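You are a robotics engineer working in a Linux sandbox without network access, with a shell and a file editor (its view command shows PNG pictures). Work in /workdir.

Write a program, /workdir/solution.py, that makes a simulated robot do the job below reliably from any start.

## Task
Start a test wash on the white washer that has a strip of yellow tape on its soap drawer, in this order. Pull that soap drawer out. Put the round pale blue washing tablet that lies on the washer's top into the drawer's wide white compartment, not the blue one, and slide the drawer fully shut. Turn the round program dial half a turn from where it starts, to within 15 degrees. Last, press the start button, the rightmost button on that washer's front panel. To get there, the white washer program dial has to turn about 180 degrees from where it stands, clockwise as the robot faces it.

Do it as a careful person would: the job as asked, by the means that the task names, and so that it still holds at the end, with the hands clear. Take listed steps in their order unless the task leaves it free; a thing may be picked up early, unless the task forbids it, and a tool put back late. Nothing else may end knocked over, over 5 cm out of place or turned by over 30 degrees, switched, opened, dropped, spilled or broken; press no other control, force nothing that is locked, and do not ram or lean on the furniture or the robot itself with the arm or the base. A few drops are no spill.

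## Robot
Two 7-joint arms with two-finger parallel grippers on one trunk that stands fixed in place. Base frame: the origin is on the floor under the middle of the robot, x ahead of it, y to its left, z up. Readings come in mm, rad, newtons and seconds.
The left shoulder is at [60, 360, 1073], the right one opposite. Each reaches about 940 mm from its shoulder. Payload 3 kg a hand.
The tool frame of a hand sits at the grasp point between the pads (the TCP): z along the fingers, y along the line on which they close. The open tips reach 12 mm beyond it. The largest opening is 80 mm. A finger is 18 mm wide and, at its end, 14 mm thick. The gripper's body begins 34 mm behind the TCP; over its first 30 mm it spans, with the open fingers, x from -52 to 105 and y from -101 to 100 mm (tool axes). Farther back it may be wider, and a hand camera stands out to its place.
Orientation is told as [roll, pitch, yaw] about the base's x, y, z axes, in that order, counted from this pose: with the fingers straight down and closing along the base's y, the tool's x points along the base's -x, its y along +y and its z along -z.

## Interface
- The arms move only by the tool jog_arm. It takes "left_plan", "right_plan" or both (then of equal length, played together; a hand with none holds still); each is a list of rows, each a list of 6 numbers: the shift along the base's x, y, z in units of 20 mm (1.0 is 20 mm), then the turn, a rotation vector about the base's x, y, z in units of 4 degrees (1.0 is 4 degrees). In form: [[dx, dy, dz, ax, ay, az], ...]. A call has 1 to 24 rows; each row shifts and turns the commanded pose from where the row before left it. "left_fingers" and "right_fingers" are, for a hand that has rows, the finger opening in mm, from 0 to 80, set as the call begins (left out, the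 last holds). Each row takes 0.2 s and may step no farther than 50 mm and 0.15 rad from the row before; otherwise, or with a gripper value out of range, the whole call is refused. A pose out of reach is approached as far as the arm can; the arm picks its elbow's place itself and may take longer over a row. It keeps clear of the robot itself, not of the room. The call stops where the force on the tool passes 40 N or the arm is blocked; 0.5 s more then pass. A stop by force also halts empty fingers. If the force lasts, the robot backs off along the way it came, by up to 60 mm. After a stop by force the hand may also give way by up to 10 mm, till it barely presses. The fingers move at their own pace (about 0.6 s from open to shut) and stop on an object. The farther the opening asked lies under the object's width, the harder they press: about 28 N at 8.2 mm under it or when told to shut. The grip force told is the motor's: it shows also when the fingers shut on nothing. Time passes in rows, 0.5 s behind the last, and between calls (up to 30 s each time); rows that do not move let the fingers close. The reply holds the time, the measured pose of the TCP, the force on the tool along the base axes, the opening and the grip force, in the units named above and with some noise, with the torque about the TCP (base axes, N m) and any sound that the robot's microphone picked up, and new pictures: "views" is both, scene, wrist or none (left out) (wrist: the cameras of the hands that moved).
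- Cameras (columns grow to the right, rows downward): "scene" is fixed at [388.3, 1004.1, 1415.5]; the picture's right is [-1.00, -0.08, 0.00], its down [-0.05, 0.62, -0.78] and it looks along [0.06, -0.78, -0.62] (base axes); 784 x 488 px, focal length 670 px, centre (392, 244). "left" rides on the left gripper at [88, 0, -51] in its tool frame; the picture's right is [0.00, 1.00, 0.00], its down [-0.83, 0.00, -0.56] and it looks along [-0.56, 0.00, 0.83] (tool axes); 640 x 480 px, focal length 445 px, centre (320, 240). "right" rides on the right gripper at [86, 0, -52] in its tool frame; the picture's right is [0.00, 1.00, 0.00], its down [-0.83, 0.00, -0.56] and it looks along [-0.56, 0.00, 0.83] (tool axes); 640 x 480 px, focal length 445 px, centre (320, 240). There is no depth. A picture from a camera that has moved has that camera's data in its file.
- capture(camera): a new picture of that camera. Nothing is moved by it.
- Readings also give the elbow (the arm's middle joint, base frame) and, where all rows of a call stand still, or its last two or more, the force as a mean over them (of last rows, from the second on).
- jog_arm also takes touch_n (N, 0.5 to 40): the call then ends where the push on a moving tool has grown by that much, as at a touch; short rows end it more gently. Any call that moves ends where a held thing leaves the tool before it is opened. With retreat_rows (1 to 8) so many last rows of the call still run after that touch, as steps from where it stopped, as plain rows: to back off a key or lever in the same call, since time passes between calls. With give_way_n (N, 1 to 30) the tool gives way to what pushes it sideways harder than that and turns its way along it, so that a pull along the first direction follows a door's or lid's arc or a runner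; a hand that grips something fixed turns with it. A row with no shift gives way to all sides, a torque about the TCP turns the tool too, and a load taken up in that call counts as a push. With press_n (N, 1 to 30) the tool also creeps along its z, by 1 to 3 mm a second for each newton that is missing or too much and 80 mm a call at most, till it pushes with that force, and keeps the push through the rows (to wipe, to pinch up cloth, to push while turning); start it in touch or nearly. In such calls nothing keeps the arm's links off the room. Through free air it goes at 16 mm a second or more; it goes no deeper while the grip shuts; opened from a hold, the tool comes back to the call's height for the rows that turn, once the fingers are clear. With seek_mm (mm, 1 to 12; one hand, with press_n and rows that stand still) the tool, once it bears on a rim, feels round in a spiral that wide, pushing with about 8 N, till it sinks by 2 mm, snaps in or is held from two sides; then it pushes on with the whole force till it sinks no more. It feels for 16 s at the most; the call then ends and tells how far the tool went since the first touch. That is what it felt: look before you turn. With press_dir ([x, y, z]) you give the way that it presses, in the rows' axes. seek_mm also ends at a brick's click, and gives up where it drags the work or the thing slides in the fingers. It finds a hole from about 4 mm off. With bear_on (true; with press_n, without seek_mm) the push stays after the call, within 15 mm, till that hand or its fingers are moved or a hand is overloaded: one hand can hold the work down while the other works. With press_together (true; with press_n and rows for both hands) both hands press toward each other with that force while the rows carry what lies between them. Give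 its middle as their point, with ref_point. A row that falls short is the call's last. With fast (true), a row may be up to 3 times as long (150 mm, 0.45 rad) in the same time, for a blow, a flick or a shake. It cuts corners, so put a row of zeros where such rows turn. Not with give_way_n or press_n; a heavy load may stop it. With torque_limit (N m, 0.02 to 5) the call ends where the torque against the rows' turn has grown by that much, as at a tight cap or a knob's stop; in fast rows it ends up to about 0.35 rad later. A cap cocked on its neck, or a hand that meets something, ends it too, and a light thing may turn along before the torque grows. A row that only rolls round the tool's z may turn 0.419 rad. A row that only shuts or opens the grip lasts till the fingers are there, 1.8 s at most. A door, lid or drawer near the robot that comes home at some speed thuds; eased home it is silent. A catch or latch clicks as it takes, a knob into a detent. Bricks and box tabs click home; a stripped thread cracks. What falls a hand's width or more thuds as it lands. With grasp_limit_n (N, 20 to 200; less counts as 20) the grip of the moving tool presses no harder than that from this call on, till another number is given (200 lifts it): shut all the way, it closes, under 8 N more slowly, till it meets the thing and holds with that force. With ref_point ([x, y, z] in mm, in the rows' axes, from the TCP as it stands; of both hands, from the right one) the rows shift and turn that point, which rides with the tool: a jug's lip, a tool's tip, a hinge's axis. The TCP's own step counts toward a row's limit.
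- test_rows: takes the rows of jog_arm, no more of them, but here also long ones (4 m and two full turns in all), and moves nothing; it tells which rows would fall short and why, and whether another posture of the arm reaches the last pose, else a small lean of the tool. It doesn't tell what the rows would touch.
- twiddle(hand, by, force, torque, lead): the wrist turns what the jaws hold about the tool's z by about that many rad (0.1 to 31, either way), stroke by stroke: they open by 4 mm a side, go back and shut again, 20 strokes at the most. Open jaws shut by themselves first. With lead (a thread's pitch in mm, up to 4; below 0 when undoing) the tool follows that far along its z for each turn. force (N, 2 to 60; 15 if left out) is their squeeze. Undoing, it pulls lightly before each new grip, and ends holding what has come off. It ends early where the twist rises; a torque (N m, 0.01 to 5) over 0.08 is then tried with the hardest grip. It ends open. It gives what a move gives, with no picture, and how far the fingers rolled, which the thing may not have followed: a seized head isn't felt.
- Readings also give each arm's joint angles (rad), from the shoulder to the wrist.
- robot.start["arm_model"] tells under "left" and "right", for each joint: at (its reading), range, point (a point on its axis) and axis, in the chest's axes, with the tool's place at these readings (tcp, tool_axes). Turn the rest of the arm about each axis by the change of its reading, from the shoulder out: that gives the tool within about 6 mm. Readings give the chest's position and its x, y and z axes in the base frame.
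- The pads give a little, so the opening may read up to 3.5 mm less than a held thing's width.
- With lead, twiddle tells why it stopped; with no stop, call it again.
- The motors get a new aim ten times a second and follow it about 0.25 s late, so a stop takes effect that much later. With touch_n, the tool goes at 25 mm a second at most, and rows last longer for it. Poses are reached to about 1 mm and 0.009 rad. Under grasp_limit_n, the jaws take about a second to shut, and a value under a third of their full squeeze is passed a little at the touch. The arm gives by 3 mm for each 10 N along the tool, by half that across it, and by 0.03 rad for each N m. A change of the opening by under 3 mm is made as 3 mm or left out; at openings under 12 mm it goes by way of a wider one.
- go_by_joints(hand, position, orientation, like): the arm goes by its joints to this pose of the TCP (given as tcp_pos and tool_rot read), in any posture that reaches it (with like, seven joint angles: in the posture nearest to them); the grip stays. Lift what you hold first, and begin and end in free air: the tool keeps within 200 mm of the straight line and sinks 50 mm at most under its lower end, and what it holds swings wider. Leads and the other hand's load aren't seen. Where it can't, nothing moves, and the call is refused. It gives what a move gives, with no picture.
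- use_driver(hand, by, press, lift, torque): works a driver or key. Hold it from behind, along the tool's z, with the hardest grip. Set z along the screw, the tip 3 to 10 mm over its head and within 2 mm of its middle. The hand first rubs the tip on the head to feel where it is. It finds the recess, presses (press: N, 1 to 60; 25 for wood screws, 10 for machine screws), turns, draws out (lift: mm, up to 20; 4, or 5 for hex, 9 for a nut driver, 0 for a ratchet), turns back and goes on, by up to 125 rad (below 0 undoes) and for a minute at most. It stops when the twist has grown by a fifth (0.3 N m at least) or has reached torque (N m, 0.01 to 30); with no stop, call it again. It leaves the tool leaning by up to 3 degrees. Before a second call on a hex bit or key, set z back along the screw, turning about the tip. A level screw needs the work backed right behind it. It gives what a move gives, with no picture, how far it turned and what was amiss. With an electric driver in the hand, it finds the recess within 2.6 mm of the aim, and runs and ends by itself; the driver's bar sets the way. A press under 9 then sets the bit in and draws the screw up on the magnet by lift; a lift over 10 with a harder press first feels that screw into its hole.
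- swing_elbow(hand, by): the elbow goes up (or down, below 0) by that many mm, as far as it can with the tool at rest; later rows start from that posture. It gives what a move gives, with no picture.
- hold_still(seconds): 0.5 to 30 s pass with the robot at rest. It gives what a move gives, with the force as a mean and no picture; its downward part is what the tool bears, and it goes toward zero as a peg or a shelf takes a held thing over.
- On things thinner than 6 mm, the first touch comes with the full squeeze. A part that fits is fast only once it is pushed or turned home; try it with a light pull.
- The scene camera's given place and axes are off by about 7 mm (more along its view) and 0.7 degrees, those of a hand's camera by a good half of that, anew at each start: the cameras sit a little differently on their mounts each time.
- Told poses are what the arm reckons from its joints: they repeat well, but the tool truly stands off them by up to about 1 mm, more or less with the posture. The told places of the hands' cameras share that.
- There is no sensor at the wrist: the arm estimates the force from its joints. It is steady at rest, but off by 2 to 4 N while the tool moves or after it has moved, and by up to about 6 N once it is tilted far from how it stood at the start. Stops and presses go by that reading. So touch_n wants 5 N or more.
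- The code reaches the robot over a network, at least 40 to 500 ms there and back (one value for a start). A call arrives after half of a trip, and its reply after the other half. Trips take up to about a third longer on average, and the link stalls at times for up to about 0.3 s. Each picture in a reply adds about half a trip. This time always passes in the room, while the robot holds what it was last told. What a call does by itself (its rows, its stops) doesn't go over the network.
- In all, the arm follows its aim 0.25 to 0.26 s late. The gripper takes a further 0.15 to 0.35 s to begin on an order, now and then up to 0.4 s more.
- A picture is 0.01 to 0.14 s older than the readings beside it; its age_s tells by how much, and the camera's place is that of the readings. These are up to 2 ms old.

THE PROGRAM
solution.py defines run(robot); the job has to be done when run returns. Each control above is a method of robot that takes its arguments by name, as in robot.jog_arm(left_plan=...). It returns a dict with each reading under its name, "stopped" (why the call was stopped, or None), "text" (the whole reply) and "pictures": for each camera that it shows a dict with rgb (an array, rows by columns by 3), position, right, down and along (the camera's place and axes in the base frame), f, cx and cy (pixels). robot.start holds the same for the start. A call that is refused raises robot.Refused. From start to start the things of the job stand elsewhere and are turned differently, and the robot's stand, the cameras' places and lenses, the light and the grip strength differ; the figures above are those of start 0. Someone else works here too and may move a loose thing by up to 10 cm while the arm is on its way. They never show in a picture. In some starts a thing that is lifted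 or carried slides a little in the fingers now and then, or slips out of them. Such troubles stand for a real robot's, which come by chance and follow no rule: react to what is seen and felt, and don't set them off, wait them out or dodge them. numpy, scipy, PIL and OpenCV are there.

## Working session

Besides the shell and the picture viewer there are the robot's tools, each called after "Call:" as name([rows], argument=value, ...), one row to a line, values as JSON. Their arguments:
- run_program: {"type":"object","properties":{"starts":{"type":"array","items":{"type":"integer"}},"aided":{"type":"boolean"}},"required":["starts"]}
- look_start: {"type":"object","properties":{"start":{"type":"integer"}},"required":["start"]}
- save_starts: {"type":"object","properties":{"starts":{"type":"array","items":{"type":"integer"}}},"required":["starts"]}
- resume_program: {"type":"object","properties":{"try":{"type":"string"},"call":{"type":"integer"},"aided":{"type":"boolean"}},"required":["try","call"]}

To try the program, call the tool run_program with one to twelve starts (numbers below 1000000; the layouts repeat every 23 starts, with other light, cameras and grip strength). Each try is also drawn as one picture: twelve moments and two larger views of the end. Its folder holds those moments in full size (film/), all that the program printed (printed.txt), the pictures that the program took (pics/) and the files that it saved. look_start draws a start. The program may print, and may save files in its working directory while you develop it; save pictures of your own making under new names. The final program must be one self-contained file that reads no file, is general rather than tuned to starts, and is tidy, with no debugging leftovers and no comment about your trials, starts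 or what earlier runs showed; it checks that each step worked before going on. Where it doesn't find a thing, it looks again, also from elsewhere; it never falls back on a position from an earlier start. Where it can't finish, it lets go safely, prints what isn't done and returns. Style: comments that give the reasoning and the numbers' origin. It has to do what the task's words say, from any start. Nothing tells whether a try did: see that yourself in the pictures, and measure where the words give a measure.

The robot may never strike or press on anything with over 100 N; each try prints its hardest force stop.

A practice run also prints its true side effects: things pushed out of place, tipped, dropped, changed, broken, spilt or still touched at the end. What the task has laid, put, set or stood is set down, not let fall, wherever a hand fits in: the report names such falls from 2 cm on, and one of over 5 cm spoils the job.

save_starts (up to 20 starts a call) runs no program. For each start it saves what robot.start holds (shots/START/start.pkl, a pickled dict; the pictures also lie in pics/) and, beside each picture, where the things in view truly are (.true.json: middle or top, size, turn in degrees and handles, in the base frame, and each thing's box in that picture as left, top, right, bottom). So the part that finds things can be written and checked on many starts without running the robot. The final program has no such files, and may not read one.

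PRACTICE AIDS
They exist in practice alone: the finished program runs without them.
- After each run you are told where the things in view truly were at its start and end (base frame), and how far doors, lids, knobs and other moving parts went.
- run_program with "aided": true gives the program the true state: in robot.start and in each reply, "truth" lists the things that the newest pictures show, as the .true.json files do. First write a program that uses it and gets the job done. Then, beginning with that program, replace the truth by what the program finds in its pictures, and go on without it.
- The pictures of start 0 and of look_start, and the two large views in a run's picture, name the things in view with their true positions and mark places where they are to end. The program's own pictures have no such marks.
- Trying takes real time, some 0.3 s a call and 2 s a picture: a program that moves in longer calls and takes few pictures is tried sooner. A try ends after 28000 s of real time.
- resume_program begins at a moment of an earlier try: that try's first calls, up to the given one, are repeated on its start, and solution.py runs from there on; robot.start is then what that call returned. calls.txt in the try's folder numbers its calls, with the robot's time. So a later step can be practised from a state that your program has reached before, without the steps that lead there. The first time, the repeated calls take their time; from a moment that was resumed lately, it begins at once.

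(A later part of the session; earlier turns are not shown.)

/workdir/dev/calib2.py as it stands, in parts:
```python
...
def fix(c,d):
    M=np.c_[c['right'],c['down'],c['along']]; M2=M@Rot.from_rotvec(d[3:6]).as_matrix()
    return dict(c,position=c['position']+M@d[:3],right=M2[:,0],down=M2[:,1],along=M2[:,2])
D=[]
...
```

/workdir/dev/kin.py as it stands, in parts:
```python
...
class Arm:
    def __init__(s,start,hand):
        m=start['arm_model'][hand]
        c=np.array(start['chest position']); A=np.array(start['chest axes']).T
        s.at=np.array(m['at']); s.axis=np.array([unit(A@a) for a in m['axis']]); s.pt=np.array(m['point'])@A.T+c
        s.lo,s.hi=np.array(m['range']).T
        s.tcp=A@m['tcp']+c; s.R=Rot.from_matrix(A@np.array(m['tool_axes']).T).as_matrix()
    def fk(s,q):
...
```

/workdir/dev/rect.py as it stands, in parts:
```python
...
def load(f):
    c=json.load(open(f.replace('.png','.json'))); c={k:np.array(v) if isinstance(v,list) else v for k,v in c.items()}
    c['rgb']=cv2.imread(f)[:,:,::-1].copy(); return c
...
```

```bash
cd /workdir/dev; python3 - <<'EOF'
import pickle,json,numpy as np,cv2
for s in range(23):
    d=pickle.load(open(f'../shots/{s}/start.pkl','rb')); o=f'{s:2d}'
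    for cam in ('left','scene'):
        c=dict(d['pictures'][cam])
        T={t['name']:t for t in json.load(open(f'../shots/{s}/pics/000_{cam}.true.json'))['things']}
        im=cv2.GaussianBlur(c['rgb'].astype(np.float32),(0,0),1)+5
        for name,f in (('masking tape strip',lambda im:np.log(np.minimum(im[...,0],im[...,1])/im[...,2])),('washing tablet',lambda im:np.log(im[...,2]/im[...,0]))):
            if 'box' not in T.get(name,{}): o+=' '*36; continue
            x0,y0,x1,y1=T[name]['box']; sl=np.s_[max(y0-15,0):y1+15,max(x0-15,0):x1+15]; w=f(im)[sl]; k=w>=np.percentile(w,95)
            o+=f' | {cam[0]} {name[-3:]} {np.median(w):5.2f} {np.median(w[k])-np.median(w):5.2f} {np.median(im[sl][k],0).astype(int)}'
    print(o)
EOF
```

```text
 0 | l rip  0.12  0.54 [108  99  51] | l let -0.03  0.19 [120 136 144] | s rip  0.03  0.44 [120 110  67] | s let -0.03  0.15 [173 186 198]
 1 | l rip  0.13  0.54 [120 107  55] | l let -0.07  0.18 [136 147 153] | s rip  0.08  0.55 [136 120  64] | s let -0.06  0.17 [175 185 196]
 2 | l rip  0.08  0.54 [116 105  56] | l let -0.01  0.18 [141 154 169] | s rip  0.10  0.56 [141 118  61] | s let -0.13  0.16 [185 187 191]
 3 | l rip  0.12  0.55 [125 111  57] | l let -0.08  0.17 [154 165 171] | s rip  0.21  0.56 [154 114  53] | s let -0.36  0.16 [215 191 177]
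 4 | l rip  0.10  0.54 [116 105  55] | l let -0.04  0.19 [122 133 143] | s rip  0.10  0.55 [142 125  65] | s let -0.10  0.16 [188 197 202]
 5 | l rip  0.04  0.55 [127 117  65]                                     | s rip  0.05  0.56 [121 111  60] | s let -0.04  0.16 [157 170 179]
 6 | l rip  0.04  0.54 [123 115  64] | l let  0.04  0.18 [145 164 183] | s rip  0.02  0.53 [127 114  66] | s let -0.01  0.15 [175 185 201]
 7 | l rip  0.11  0.55 [127 109  56] | l let -0.12  0.18 [139 143 148]                                     | s let -0.05  0.15 [166 175 184]
 8 | l rip  0.05  0.54 [143 129  71] | l let  0.01  0.17 [169 184 203] | s rip  0.02  0.55 [158 146  83] | s let  0.02  0.14 [210 230 246]
 9 | l rip  0.03  0.55 [150 143  80] | l let  0.02  0.17 [174 194 214] | s rip -0.01  0.40 [161 156 105] | s let  0.04  0.13 [207 229 245]
10 | l rip  0.04  0.55 [141 134  74] | l let  0.04  0.17 [151 170 189]                                     | s let  0.04  0.14 [198 220 238]
11 | l rip  0.04  0.55 [143 128  70] | l let -0.02  0.18 [163 175 192] | s rip  0.01  0.52 [144 133  78] | s let  0.02  0.14 [195 211 228]
12 | l rip  0.13  0.55 [123 108  54] | l let -0.10  0.18 [158 166 171] | s rip  0.04  0.42 [111  76  48] | s let -0.03  0.15 [181 194 205]
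13 | l rip  0.06  0.55 [139 127  69] | l let -0.01  0.16 [168 183 196] | s rip  0.07  0.56 [178 155  82] | s let -0.10  0.14 [230 234 239]
14 | l rip  0.08  0.55 [155 140  74] | l let -0.04  0.17 [156 167 177]                                     | s let -0.02  0.12 [219 231 243]
15 | l rip  0.05  0.54 [116 107  59] | l let  0.04  0.18 [140 157 176] | s rip  0.02  0.55 [133 118  66] | s let -0.01  0.16 [192 205 224]
16 | l rip  0.14  0.54 [133 121  61] | l let -0.06  0.17 [176 193 198] | s rip  0.11  0.54 [179 160  85] | s let -0.01  0.03 [219 230 231]
17 | l rip  0.08  0.54 [118 111  59] | l let -0.01  0.19 [125 141 151] | s rip  0.01  0.47 [126 121  74] | s let  0.00  0.16 [170 190 200]
18 | l rip  0.09  0.54 [142 128  68] | l let -0.06  0.17 [162 175 185] | s rip  0.03  0.26 [119  91  67] | s let -0.03  0.15 [179 193 203]
19 | l rip  0.10  0.55 [112  97  50] | l let -0.08  0.18 [140 146 156] | s rip  0.05  0.52 [119 108  61] | s let -0.03  0.15 [167 178 189]
20 | l rip  0.06  0.55 [125 120  65] | l let  0.03  0.17 [148 168 181] | s rip  0.06  0.50 [129 115  65] | s let -0.09  0.15 [177 184 189]
21 | l rip  0.05  0.54 [110 101  56] | l let  0.03  0.19 [125 139 155] | s rip -0.04  0.08 [139 137 128] | s let  0.07  0.16 [176 199 222]
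22 | l rip  0.07  0.54 [156 140  76] | l let -0.01  0.17 [181 197 214] | s rip  0.00  0.36 [210 190 128] | s let  0.00  0.04 [221 224 234]
```

```bash
mkdir -p /workdir/src; cd /workdir; cat > src/wash.py <<'EOF'
"""Start a test wash on the white washer that has yellow tape on its soap drawer.

The washer is found by the tape and the dark grip recess under it; its make gives the rough places
of its other parts, which the hand cameras then pin down. Every contact is made under a force guard,
and each step is checked by picture, feel or sound before the next one begins. Lengths are in mm.
"""
import cv2
import numpy as np
from scipy.optimize import least_squares
from scipy.spatial.transform import Rotation

UP = np.array([0.0, 0.0, 1.0])

# The make of the washer, as measured by camera and by touch. Depth runs from the front panel into
# the washer, "left" from the middle of the drawer's grip recess, and height from the floor.
TOP_HEIGHT, TOP_DEPTHS, TOP_LEFTS = 848.0, (15.0, 495.0), (-473.0, 114.0)
TAPE_HEIGHT, TAPE_LENGTH = 792.0, 118.0
RECESS_TOP, RECESS_WIDTH, RECESS_SAG = 773.5, 166.5, 24.7   # a circle's segment, flat side up
DRAWER_TRAVEL, FRONT_THICKNESS, FRONT_TOP = 170.0, 35.0, 829.0
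WHITE_LEFT, WHITE_WIDTH, WHITE_FLOOR, DRAWER_RIM = 38.0, 108.0, 746.0, 809.0
DIAL_LEFT, DIAL_HEIGHT, DIAL_RING, DIAL_LENGTH, DIAL_WIDTH = -190.0, 777.0, 30.0, 24.0, 52.0
BUTTON_LEFT, BUTTON_HEIGHT, BUTTON_WIDTH, BUTTON_PROUD = -368.0, 772.0, 34.0, 4.0
TABLET_WIDTH, TABLET_THICKNESS = 44.0, 18.0

# The gripper, from the robot's description: the tips reach 12 beyond the TCP, a finger is 18 wide,
# and the body begins 34 behind the TCP.
TIP, HALF_FINGER, BODY = 12.0, 9.0, 34.0
TOUCH_N = 8.0   # the force estimate is off by up to 4 N in motion, so twice that counts as a touch


class Unfinished(Exception):
    """A step could not be done, or its check failed."""


def length(vectors):
    return np.linalg.norm(vectors, axis=-1)


def turn_between(old, new):
    """Rotation vector(s), in base axes, from one set of tool axes to another."""
    return Rotation.from_matrix(new @ np.swapaxes(old, -1, -2)).as_rotvec()


class Washer:
    """The washer's frame: at the floor under the recess, with axes inward, left and up."""

    def __init__(self, x, y, yaw):
        self.place = np.array([x, y, yaw])
        self.origin = np.array([x, y, 0.0])
        self.axes = Rotation.from_euler("z", yaw).as_matrix()
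        self.inward, self.left = self.axes[:, 0], self.axes[:, 1]

    def point(self, depth, left, height):
        return self.origin + np.stack(np.broadcast_arrays(depth, left, height), -1) @ self.axes.T

    def local(self, points):
        return (points - self.origin) @ self.axes

    def tool(self, dip, roll=0.0):
        """Tool axes with the fingers pointing inward, dip degrees down; camera on top at no roll."""
        return self.axes @ Rotation.from_euler("YZ", [90 + dip, 180 + roll], degrees=True).as_matrix()

    def upright(self, lean=0.0):
        """Fingers down, their tips swung inward by lean degrees; camera on the robot's side."""
        return self.tool(90 - lean, 180)


# ----------------------------------------------------------------------------------------- seeing

class Picture:
    """A picture and its camera. The fix is a shift and a turn of the camera in its own axes."""

    def __init__(self, shot, fix=np.zeros(6)):
        told = np.column_stack([shot["right"], shot["down"], shot["along"]])
        self.position = np.asarray(shot["position"]) + told @ fix[:3]
        self.axes = told @ Rotation.from_rotvec(fix[3:]).as_matrix()
        self.focal, self.centre = shot["f"], np.array([shot["cx"], shot["cy"]])
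        self.rgb = np.asarray(shot["rgb"])

    def project(self, points):
        ahead = (points - self.position) @ self.axes
        return self.centre + self.focal * ahead[..., :2] / np.maximum(ahead[..., 2:], 1e-3)

    def on_plane(self, pixels, origin, normal):
        rays = np.insert((pixels - self.centre) / self.focal, 2, 1.0, axis=-1) @ self.axes.T
        return self.position + rays * ((origin - self.position) @ normal / (rays @ normal))[..., None]

    def colours(self, grid):
        """Colours at a grid of points, and which of the points the picture shows."""
        pixels = np.clip(self.project(grid) - 0.5, -9, 9999).astype(np.float32)
        shown = ((pixels >= 0) & (pixels <= np.array(self.rgb.shape[1::-1]) - 1)).all(-1)
        smooth = cv2.GaussianBlur(self.rgb.astype(np.float32), (0, 0), 0.8)
        # The 5 keeps ratios of colours calm in black places.
        return cv2.remap(smooth, pixels, None, cv2.INTER_LINEAR, borderMode=cv2.BORDER_REPLICATE) + 5, shown


def blobs(mask):
    """The connected parts of a mask, largest first."""
    count, labels, stats, _ = cv2.connectedComponentsWithStats(mask.astype(np.uint8))
    return [labels == 1 + k for k in np.argsort(-stats[1:, cv2.CC_STAT_AREA])[:min(count - 1, 8)]]


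def rising_edge(profile):
    """Where a profile steps from dark to light, to a fraction of a pixel."""
    rise = np.clip(np.diff(profile), 0, None)
    near = np.abs(np.arange(len(rise)) - rise.argmax()) <= 2
    return np.average(np.arange(len(rise)) + 1.0, weights=rise ** 2 * near + 1e-9)


def pad_edges(half):
    """Column of the inner edge and row of the upper edge of the black pad in a picture's left half."""
    zone = half[320:, 40:230]   # where an open finger shows
    black, light = np.percentile(zone, [8, 80])
    dark = np.zeros(half.shape, np.uint8)
    dark[320:, 40:230] = zone < black + 0.27 * (light - black)
    for pad in blobs(cv2.morphologyEx(dark, cv2.MORPH_OPEN, np.ones((7, 7), np.uint8)))[:1]:
        x, y, width, height = cv2.boundingRect(pad.astype(np.uint8))
        # A pad shows about 90 px wide and high; more means it runs into something dark behind it.
        if 65 < width < 112 and 45 < height < 130 and y > 325 and x + width < 225:
            flat = np.flatnonzero(pad[y:y + 3].any(0))
            flat = flat[len(flat) // 4:len(flat) - len(flat) // 4]
            row = int(np.flatnonzero(pad[:, x + width - 1]).mean())
            return (x + width - 7 + rising_edge(half[row - 4:row + 5, x + width - 7:x + width + 7].mean(0)),
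                    y + 7 - rising_edge(half[y - 7:y + 7, flat].mean(1)[::-1]))
    return None


def camera_fix(shot, tcp, tool):
    """How far a hand camera sits off its told place, judged by its own wide open fingers."""
    value = cv2.GaussianBlur(np.asarray(shot["rgb"]).max(axis=2).astype(np.float32), (0, 0), 0.8)
    left, right = pad_edges(value[:, :320]), pad_edges(value[:, :319:-1])
    if left is None or right is None:
        return None
    seen = np.array([left[0], 640 - right[0], left[1], right[1]])
    # The crowns of the two pads and their upper edges, in tool axes, from close-ups of the gripper.
    marks = tcp + np.array([[-1, -37.8, 10], [-1, 38.2, 10], [8.5, -45, 11], [8.5, 45, 11]]) @ tool.T
    spread = np.array([3, 3, 5, 0.004, 0.004, 0.004])   # of the mounts, in mm and rad

    def misfit(scaled):
        pixels = Picture(shot, scaled * spread).project(marks)
        return np.r_[np.r_[pixels[:2, 0], pixels[2:, 1]] - seen, scaled]

    fit = least_squares(misfit, np.zeros(6))
    return fit.x * spread if np.abs(fit.fun).max() < 4 else None


def tape_guesses(picture):
    """Rough washer frames, one for each yellow strip of the tape's length."""
    red, green, blue = np.log(cv2.GaussianBlur(picture.rgb.astype(np.float32), (0, 0), 1) + 5).transpose(2, 0, 1)
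    # Log ratios against the picture's white parts take out the light's colour. The tape is 0.54
    # yellower than white and hardly redder; the brown floor is much redder.
    white = blue > np.percentile(blue, 75)
    yellow, reddish = np.minimum(red, green) - blue, red - green
    tape = (yellow - np.median(yellow[white]) > 0.33) & (np.abs(reddish - np.median(reddish[white])) < 0.2)
    for strip in blobs(cv2.morphologyEx(tape.astype(np.uint8), cv2.MORPH_OPEN, np.ones((3, 3), np.uint8))):
        points = picture.on_plane(np.argwhere(strip)[:, ::-1] + 0.5, TAPE_HEIGHT * UP, UP)[:, :2]
        middle = points.mean(0)
        along, across = np.linalg.svd(points - middle, full_matrices=False)[2]
        if 0.6 < np.ptp(points @ along) / TAPE_LENGTH < 1.6:
            inward = across * np.sign(across @ (middle - picture.position[:2]))
            yield Washer(*middle, np.arctan2(inward[1], inward[0]))


def recess_outline(picture, washer, depth):
    """Pixels on the outline of the dark recess, for a drawer front at about that depth."""
    lefts, heights = np.meshgrid(np.arange(-125, 125, 0.5), RECESS_TOP + np.arange(-55, 30, 0.5))
    grid = washer.point(depth, lefts, heights)
    rgb, shown = picture.colours(grid)
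    if shown.mean() < 0.4:
        return None
    grey = rgb.mean(-1)
    dark = shown & (grey < (np.percentile(grey[shown], 3) + np.percentile(grey[shown], 60)) / 2)
    # Seams are narrower than 3 mm. The segment's area is near 2/3 of width times sag, at 4 cells a mm2.
    for blob in blobs(cv2.morphologyEx(dark.astype(np.uint8), cv2.MORPH_OPEN, np.ones((5, 5), np.uint8))):
        if 0.5 < blob.sum() / 4 / (2 / 3 * RECESS_WIDTH * RECESS_SAG) < 1.6:
            inner = cv2.erode(blob.astype(np.uint8), np.ones((3, 3), np.uint8)) > 0
            clear = cv2.erode(shown.astype(np.uint8), np.ones((5, 5), np.uint8)) > 0
            return picture.project(grid[blob & ~inner & clear][::4])
    return None


def recess_misfit(picture, outline, washer, depth):
    """Distances of outline pixels from the recess's true shape, on a drawer front at that depth."""
    _, left, height = washer.local(picture.on_plane(outline, washer.point(depth, 0, 0), washer.inward)).T
    radius = (RECESS_WIDTH ** 2 / 4 + RECESS_SAG ** 2) / (2 * RECESS_SAG)
    above = height - RECESS_TOP
    return np.maximum(above, np.hypot(left, above + RECESS_SAG - radius) - radius)


def fit_washer(picture, washer):
    """The frame that lays the recess of the shut drawer on the picture, or None if none does."""
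    for _ in range(2):   # the second outline is cut from a better placed view
        outline = recess_outline(picture, washer, 0.0)
        if outline is None:
            return None
        fit = least_squares(lambda place: recess_misfit(picture, outline, Washer(*place), 0.0),
                            washer.place, x_scale=[1, 1, 0.01], loss="soft_l1")
        washer = Washer(*fit.x)
    return washer if np.median(np.abs(fit.fun)) < 1.5 else None


def drawer_opening(picture, washer, expected):
    """How far the drawer stands out, by where its recess shows; None if that is not seen."""
    for opening in sorted(np.arange(0, DRAWER_TRAVEL + 1, 10), key=lambda other: abs(other - expected)):
        outline = recess_outline(picture, washer, -opening)
        if outline is not None:
            fit = least_squares(lambda out: recess_misfit(picture, outline, washer, -out[0]), [opening], loss="soft_l1")
            if np.median(np.abs(fit.fun)) < 1.5:
                return fit.x[0]
    return None


def tablet_in(picture, washer, depths, lefts, floor, least=0.65):
    """Middle of a pale blue disc lying on a white floor within these bounds, or None."""
    # Seen aslant, the blue face and the blue upper half of the side centre at 3/4 of the thickness.
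    grid = washer.point(*np.meshgrid(np.arange(*depths), np.arange(*lefts)), floor + 0.75 * TABLET_THICKNESS)
    rgb, shown = picture.colours(grid)
    if not shown.any():
        return None
    lit = shown & (rgb[..., 1] > 0.5 * np.percentile(rgb[..., 1][shown], 80))
    blueness = cv2.GaussianBlur(np.log(rgb[..., 2] / rgb[..., 0]), (0, 0), 1.5)
    blueness -= np.median(blueness[lit])
    # The tablet is 0.12 to 0.19 bluer than the white round it, in any light; halve that.
    for blob in blobs(lit & (blueness > 0.08)):
        _, radius = cv2.minEnclosingCircle(np.argwhere(blob).astype(np.float32))
        if least < blob.sum() / (np.pi * TABLET_WIDTH ** 2 / 4) < 1.8 and radius < 0.8 * TABLET_WIDTH:
            return grid[blob].mean(0)
    return None


def dark_lines(picture, grid):
    """How much darker than their surroundings thin marks are (0 to 1), on a grid of 0.25 mm cells."""
    grey = picture.colours(grid)[0].mean(-1)
    return 1 - grey / cv2.morphologyEx(grey, cv2.MORPH_CLOSE, np.ones((21, 21), np.uint8))


def find_dial(picture, washer):
    """The dial's place along the panel, by the dark ring at its foot; the knob hides the lower half."""
    lefts, heights = np.meshgrid(DIAL_LEFT + np.arange(-60, 60, 0.25), DIAL_HEIGHT + np.arange(-15, 45, 0.25))
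    across, up = np.meshgrid(np.arange(-33, 33.1, 0.25), np.arange(0, 33, 0.25))
    arc = (np.abs(np.hypot(across, up) - DIAL_RING) < 0.6).astype(np.float32)
    match = cv2.matchTemplate(dark_lines(picture, washer.point(0, lefts, heights)), arc / arc.sum(), cv2.TM_CCORR)
    _, darkness, _, (column, _) = cv2.minMaxLoc(match)
    return lefts[0, column] + 33 if darkness > 0.25 else None


def pointer_angle(picture, washer, left):
    """Where the dark bar on the dial's face points: degrees clockwise from straight up, or None."""
    radii, angles = np.meshgrid(np.arange(11, 22, 0.5), np.radians(np.arange(360)))
    grid = washer.point(-DIAL_LENGTH, left - radii * np.sin(angles), DIAL_HEIGHT + radii * np.cos(angles))
    grey = picture.colours(grid)[0].mean((1, 2))
    # The bar is about 8 degrees wide; compare with the white to both sides of it.
    bar = np.mean([np.roll(grey, k) for k in range(-3, 4)], axis=0)
    darkness = 1 - bar / np.minimum(np.roll(bar, 16), np.roll(bar, -16))
    return float(darkness.argmax()) if darkness.max() > 0.2 else None


def find_start_button(picture, washer):
    """The place along the panel of the rightmost button, by the dark slot at each button's top."""
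    lefts, heights = np.meshgrid(BUTTON_LEFT + np.arange(-70, 80, 0.25), BUTTON_HEIGHT + np.arange(-4, 14, 0.25))
    dark = (dark_lines(picture, washer.point(0, lefts, heights)) > 0.25).astype(np.uint8)
    # Only level lines of 12 mm or more stay, which leaves out the lamps and the print.
    slots = [lefts[slot] for slot in blobs(cv2.morphologyEx(dark, cv2.MORPH_OPEN, np.ones((1, 49), np.uint8)))]
    if len(slots) >= 2:
        last = min(slots, key=np.min)
        if abs(np.ptp(last) - BUTTON_WIDTH) < 6:
            return (last.min() + last.max()) / 2
    return None


# --------------------------------------------------------------------------------------- postures

class Arm:
    """The arm's kinematics, for many postures (rows of joint angles) at once."""

    # Balls that cover the arm: four from the elbow to the wrist, then these in tool axes (last joint,
    # flange, gripper body, camera, cable box, fingers), sized after pictures of the arm.
    TOOL_BALLS = np.array([[0, 0, -207], [0, 0, -130], [0, -70, -65], [0, 70, -65], [90, 0, -66],
                           [-35, 0, -63], [0, -45, 0], [0, 0, 0], [0, 45, 0]])
    RADII = np.array([80, 75, 75, 75, 60, 55, 36, 36, 28, 22, 12, 12, 12])
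    LINKS = 6   # the first so many balls are the arm without its hand

    def __init__(self, start, side):
        model, chest = start["arm_model"][side], np.array(start["chest axes"]).T
        self.zero, (self.low, self.high) = np.array(model["at"]), np.array(model["range"]).T
        self.low[3] = 0.45   # the elbow is stretched straight there
        self.axes = np.array(model["axis"]) @ chest.T
        self.points = np.array(model["point"]) @ chest.T + start["chest position"]
        self.tcp = chest @ model["tcp"] + start["chest position"]
        self.tool = Rotation.from_matrix(chest @ np.array(model["tool_axes"]).T).as_matrix()

    def forward(self, postures):
        """TCPs, tool axes, and a point on and the direction of each joint's axis."""
        turned, moved = np.tile(np.eye(3), (len(postures), 1, 1)), np.zeros((len(postures), 3))
        points, axes = [], []
        for axis, point, angles in zip(self.axes, self.points, (postures - self.zero).T):
            points.append(turned @ point + moved)
            axes.append(turned @ axis)
            turned = turned @ Rotation.from_rotvec(np.outer(angles, axis)).as_matrix()
            moved = points[-1] - turned @ point
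        return turned @ self.tcp + moved, turned @ self.tool, np.stack(points, 1), np.stack(axes, 1)

    def inverse(self, postures, point, tool, rounds):
        """Damped least squares from each posture; also tells which ones got there."""
        for _ in range(rounds):
            tcps, tools, points, axes = self.forward(postures)
            error = np.hstack([(point - tcps) / 300, turn_between(tools, tool)])   # 300 mm weigh as 1 rad
            slopes = np.concatenate([np.cross(axes, tcps[:, None] - points) / 300, axes], -1)
            normal = np.swapaxes(slopes, 1, 2) @ slopes + 1e-3 * np.eye(6)
            change = (slopes @ np.linalg.solve(normal, error[..., None]))[..., 0]
            change *= 0.4 / np.maximum(np.abs(change).max(1, keepdims=True), 0.4)
            postures = np.clip(postures + change, self.low, self.high)
        return postures, length(error) < 0.005

    def balls(self, postures):
        tcps, tools, points, _ = self.forward(postures)
        forearm = points[:, 3:4] + np.linspace(0, 1, 4)[:, None] * (points[:, 4:5] - points[:, 3:4])
        return np.hstack([forearm, tcps[:, None] + self.TOOL_BALLS @ np.swapaxes(tools, 1, 2)])


def box_distance(points, low, high):
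    return length(np.maximum(np.maximum(low - points, points - high), 0))


class Room:
    """What the arms have to keep off: the washer and its neighbour, and the robot's own stand."""

    def __init__(self, washer, opening, arms):
        self.washer, self.shoulders = washer, [arm.points[0] for arm in arms]
        far = np.inf
        self.boxes = [
            ((0, -far, 0), (far, far, TOP_HEIGHT + TABLET_THICKNESS)),
            ((-60, -far, 0), (0, far, 700)),                       # the door
            ((-35, 380, 0), (0, far, TOP_HEIGHT)),                 # the machine next to it
            ((-DIAL_LENGTH, DIAL_LEFT - 26, 750), (0, DIAL_LEFT + 26, 804)),
            ((-opening, -105, 740), (0, 105, FRONT_TOP))]

    def clearance(self, balls):
        """Free space round each ball of an arm."""
        local = self.washer.local(balls)
        gaps = [box_distance(local, low, high) for low, high in self.boxes]
        gaps.append(box_distance(balls, (-210, -500, 0), (150, 500, 740)))   # the table under the arms
        # Each arm's first link is a column of 75 mm radius under its shoulder.
        gaps += [box_distance(balls, shoulder * (1, 1, 0), shoulder) - 75 for shoulder in self.shoulders]
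        return np.min(gaps, axis=0) - Arm.RADII


def best_postures(arm, now, poses, room):
    """Postures for the first pose from which the arm can follow the others, as (merit, posture)."""
    seeds = np.vstack([now, np.random.default_rng(0).uniform(arm.low, arm.high, (300, 7))])
    postures, reached = arm.inverse(seeds, *poses[0], 50)
    first = postures = postures[reached]
    if not len(first):
        return []
    ease = np.ones(len(first))
    for (old_point, old_tool), (point, tool) in zip(poses[:1] + poses, poses):
        turn = turn_between(old_tool, tool)
        for part in np.linspace(0, 1, 2 + int(max(length(point - old_point) / 60, length(turn) / 0.5)))[1:]:
            postures, reached = arm.inverse(postures, old_point + part * (point - old_point),
                                            Rotation.from_rotvec(part * turn).as_matrix() @ old_tool, 6)
            # Half a radian from each joint's end and 80 mm round the links count as fully at ease.
            joints = np.minimum(postures - arm.low, arm.high - postures).min(1) / 0.5
            links = room.clearance(arm.balls(postures))[:, :Arm.LINKS].min(1) / 80
            ease = np.minimum(ease, np.where(reached, np.minimum(joints, links), -1))
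    elbows = arm.balls(first)[:, 0, 2]
    merits = ease + elbows / 2000 - 0.04 * length(first - now)   # a high elbow and a short way break ties
    chosen = []
    for k in np.argsort(-merits):
        if ease[k] > 0.1 and len(chosen) < 3 and all(length(first[k] - other) > 0.8 for _, other in chosen):
            chosen.append((merits[k], first[k]))
    return chosen


def free_route(arm, now, goal, room, other_balls):
    """Postures along the bow through joint space that keeps best clear of everything, or None."""
    bends = np.random.default_rng(0).normal(size=(300, 7)) * np.linspace(0, 1.2, 300)[:, None]
    parts = np.linspace(0, 1, 25)[:, None]
    routes = now + parts * (goal - now) + 4 * parts * (1 - parts) * bends[:, None]
    routes = np.clip(routes, np.minimum(arm.low + 0.1, np.minimum(now, goal)),
                     np.maximum(arm.high - 0.1, np.maximum(now, goal)))
    balls = arm.balls(routes.reshape(-1, 7))
    to_other = (length(balls[:, :, None] - other_balls) - Arm.RADII).min(-1) - Arm.RADII
    gaps = np.minimum(room.clearance(balls), to_other).min(1).reshape(len(routes), -1)
    # Up to 70 mm, more room is worth a longer way; under 10 mm is within the models' errors.
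    costs = (np.clip(70 - gaps, 0, None) ** 2).mean(1) / 200 + length(bends) + 1e3 * (gaps.min(1) < 10)
    best = costs.argmin()
    if gaps[best].min() < 10:
        return None
    legs = int(np.abs(np.diff(routes[best], axis=0)).max(1).sum() / 0.7) + 1   # of at most 0.7 rad
    return routes[best, np.linspace(0, 24, legs + 1).round().astype(int)[1:]]
EOF
cat > dev/tp.py <<'EOF'
import sys,pickle,json,time; sys.path.insert(0,'/workdir/src')
from wash import *
np.set_printoptions(precision=2,suppress=True,linewidth=200)
def rpy2R(r): return Rotation.from_euler('xyz',r).as_matrix()@np.diag([-1.,1,-1])
for s in range(23):
    d=pickle.load(open(f'/workdir/shots/{s}/start.pkl','rb'))
    T={t['name']:t for cam in ('left','right','scene') for t in json.load(open(f'/workdir/shots/{s}/pics/000_{cam}.true.json'))['things']}
    t=T['white washer soap drawer']; n=-np.array(t['axis']); W=Washer(*t['handles'][0][:2],np.arctan2(n[1],n[0])); o=f'{s:2d}'
    t0=time.time()
    for cam in ('left','right','scene'):
        fix=np.zeros(6)
        if cam!='scene':
            f=camera_fix(d['pictures'][cam],np.array(d[cam+'_tcp_pos']),rpy2R(d[cam+'_tool_rot']))
            if f is None: o+=' NOFIX'
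            else: fix=f
        p=Picture(d['pictures'][cam],fix); o+=f' |{cam[0]}'
        for g in tape_guesses(p):
            w=fit_washer(p,g); o+=f' g{(g.place-W.place)*[1,1,57.3]}'+(f' fit{(w.place-W.place)*[1,1,57.3]}' if w else ' nofit')
        tb=tablet_in(p,W,TOP_DEPTHS,TOP_LEFTS,TOP_HEIGHT)
        if tb is not None: o+=f' tab{(tb-T["washing tablet"]["centre"])[:2].round(1)}'
    print(o,round(time.time()-t0,1))
print(W.tool(0),W.upright(0),sep='\n')
EOF
python3 dev/tp.py
```

```text
 0 |l g[ 3.65  2.63 -1.74] fit[ 4.25  2.45 -0.4 ] tab[3.2 0.9] |r |s g[-20.91   6.43  -1.18] fit[-20.26  -4.09  -1.49] g[ 101.38 -745.77   -4.12] nofit tab[-24.2  -3.2] 0.3
 1 |l g[-2.76 -1.93 -0.68] fit[-2.09 -2.47 -0.2 ] tab[-6.2 -2.4] |r |s g[-6.28 -2.64 -0.76] fit[-5.08 -5.83 -0.53] g[ -44.85 -836.24   21.33] fit[ -38.08 -884.05  -24.27] tab[-14.4  -4.4] 0.3
 2 |l g[-2.81  1.59 -0.42] fit[-2.28  0.24  0.41] tab[-5.3  2.1] |r tab[-5.1 -1.7] |s g[ 2.07  5.25 -0.86] fit[ 2.77  1.74 -0.76] tab[-0.6 -0.4] 0.2
 3 |l g[-0.72  0.49 -0.65] fit[-0.02  0.02 -0.36] tab[-2.9 -0.4] |r |s g[3.07 6.87 0.19] fit[3.75 2.44 0.6 ] g[  61.54 -900.41   14.2 ] nofit tab[2.2 5.1] 0.3
 4 |l g[ 2.06  0.7  -0.58] fit[ 2.59 -0.3   0.14] tab[ 2.7 -0.6] |r |s g[11.5   9.24  0.16] fit[12.54  5.01  0.12] g[  50.02 -823.16    4.54] nofit tab[8.5 6.4] 0.3
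 5 |l g[-3.68 -1.08 -0.53] fit[ 0.85  2.44 -0.72] |r tab[-3.9  0.1] |s g[-5.4  -0.4   0.22] fit[-7.32 -3.26 -0.03] tab[-8.1  0.9] 0.3
 6 |l g[ 2.87  1.71 -0.78] fit[ 3.5   0.85 -0.1 ] tab[2.3 0.2] |r |s g[-16.03   0.52  -0.22] fit[-15.14  -5.25   0.27] tab[-22.9   1.5] 0.3
 7 |l g[ 0.67  2.66 -0.79] fit[1.35 1.34 0.07] tab[-0.2  1.2] |r |s g[ 218.62 -938.44  -19.3 ] nofit tab[ -4.4 -12.2] 0.3
 8 |l g[-2.32  3.55 -0.57] fit[-1.55  3.52 -0.12] tab[-4.7  2.8] |r |s g[ 5.35 -1.6   0.41] fit[ 5.74 -4.6   0.35] tab[ 4.5 -3.4] 0.2
 9 |l g[-0.79  1.88  0.05] fit[-0.45  1.66 -0.04] tab[-3.5  2. ] |r tab[ 2.1 -5.2] |s g[-0.22 16.16  0.14] fit[ 0.59 13.9  -0.11] tab[-1.3 13.9] 0.2
10 |l g[-1.12  1.16 -0.18] fit[-0.89  0.74 -0.09] tab[-3.3  0.6] |r |s g[ 219.27 -921.27  -18.5 ] nofit tab[ -9.1 -21.5] 0.2
11 |l g[-2.31  1.03 -0.23] fit[-2.22 -1.01  0.18] tab[-5.1  1.1] |r |s g[-23.74  33.44   0.87] fit[-22.92  27.74   1.32] g[ -50.35 -813.03   -3.86] nofit tab[-29.8  37.9] 0.2
12 |l g[ 0.3   3.26 -0.2 ] fit[0.75 1.73 0.14] tab[-0.8  1.9] |r |s tab[12.8 -4.7] 0.2
13 |l g[ 1.01  1.17 -0.32] fit[1.42 0.12 0.07] tab[-0.6  0.3] |r |s g[ 4.61 -6.6   0.07] fit[  5.06 -10.72  -0.46] g[  50.58 -778.43   -6.32] fit[  77.09 -824.26  -39.7 ] tab[  5.2 -15.8] 0.3
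14 |l g[-1.98  1.25 -0.2 ] fit[-1.69  0.42  0.01] tab[-4.4  0.6] |r |s g[ 249.01 -915.02  -19.37] nofit tab[ 18.7 -14.9] 0.3
15 |l g[-0.32  3.81 -0.27] fit[0.18 0.39 0.58] tab[-2.1  3. ] |r tab[-1.1 -4.4] |s g[-6.43 10.31  0.67] fit[-6.09  5.78  0.2 ] g[  80.5  -664.15   -6.05] fit[ 119.5  -695.92  -48.74] tab[-5.5  5.7] 0.3
16 |l g[-0.18  3.24 -0.51] fit[0.3  1.95 0.22] tab[-1.6  2.9] |r |s g[ 7.14  6.9  -0.03] fit[7.94 2.39 0.33] g[  38.7  -881.2     4.42] nofit 0.3
17 |l g[-0.55  0.75 -0.32] fit[ 0.14  0.87 -0.5 ] tab[-3.1 -0.8] |r |s g[ -9.27 -17.54  -0.41] fit[ -8.53 -23.53  -0.42] g[ 118.1  -766.58   -2.45] nofit tab[-10.9 -23.4] 0.3
18 |l g[-1.47  0.15 -0.53] fit[-0.95 -2.17 -0.14] tab[-3.9 -2.1] |r |s g[ 185.16 -869.25   -8.43] nofit tab[ -1.5 -15.1] 0.3
19 |l g[-0.54 -0.28 -0.61] fit[ 0.1  -0.65 -0.26] tab[-2.3 -1.2] |r |s g[1.34 5.05 0.57] fit[2.08 1.86 0.78] tab[0.4 4.8] 0.3
20 |l g[-0.07  2.35  0.24] fit[ 0.48  2.8  -0.02] tab[-2.4  2.6] |r |s g[-18.76  10.55  -0.12] fit[-18.22   6.59   0.05] tab[-24.6  12.3] 0.2
21 |l g[ 1.48 -0.75 -0.37] fit[ 1.99 -0.14 -0.17] tab[ 0.4 -1.4] |r |s tab[-2.4  2.6] 0.2
22 |l g[ 1.65  0.72 -0.48] fit[ 1.98 -0.32 -0.05] tab[ 0.1 -0.6] |r |s g[-15.    10.15  -0.12] fit[-14.02  13.13   0.04] 0.3
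[[-0. -0.  1.]
 [ 0. -1.  0.]
 [ 1.  0.  0.]]
[[-1. -0.  0.]
 [-0.  1.  0.]
 [-0. -0. -1.]]
```

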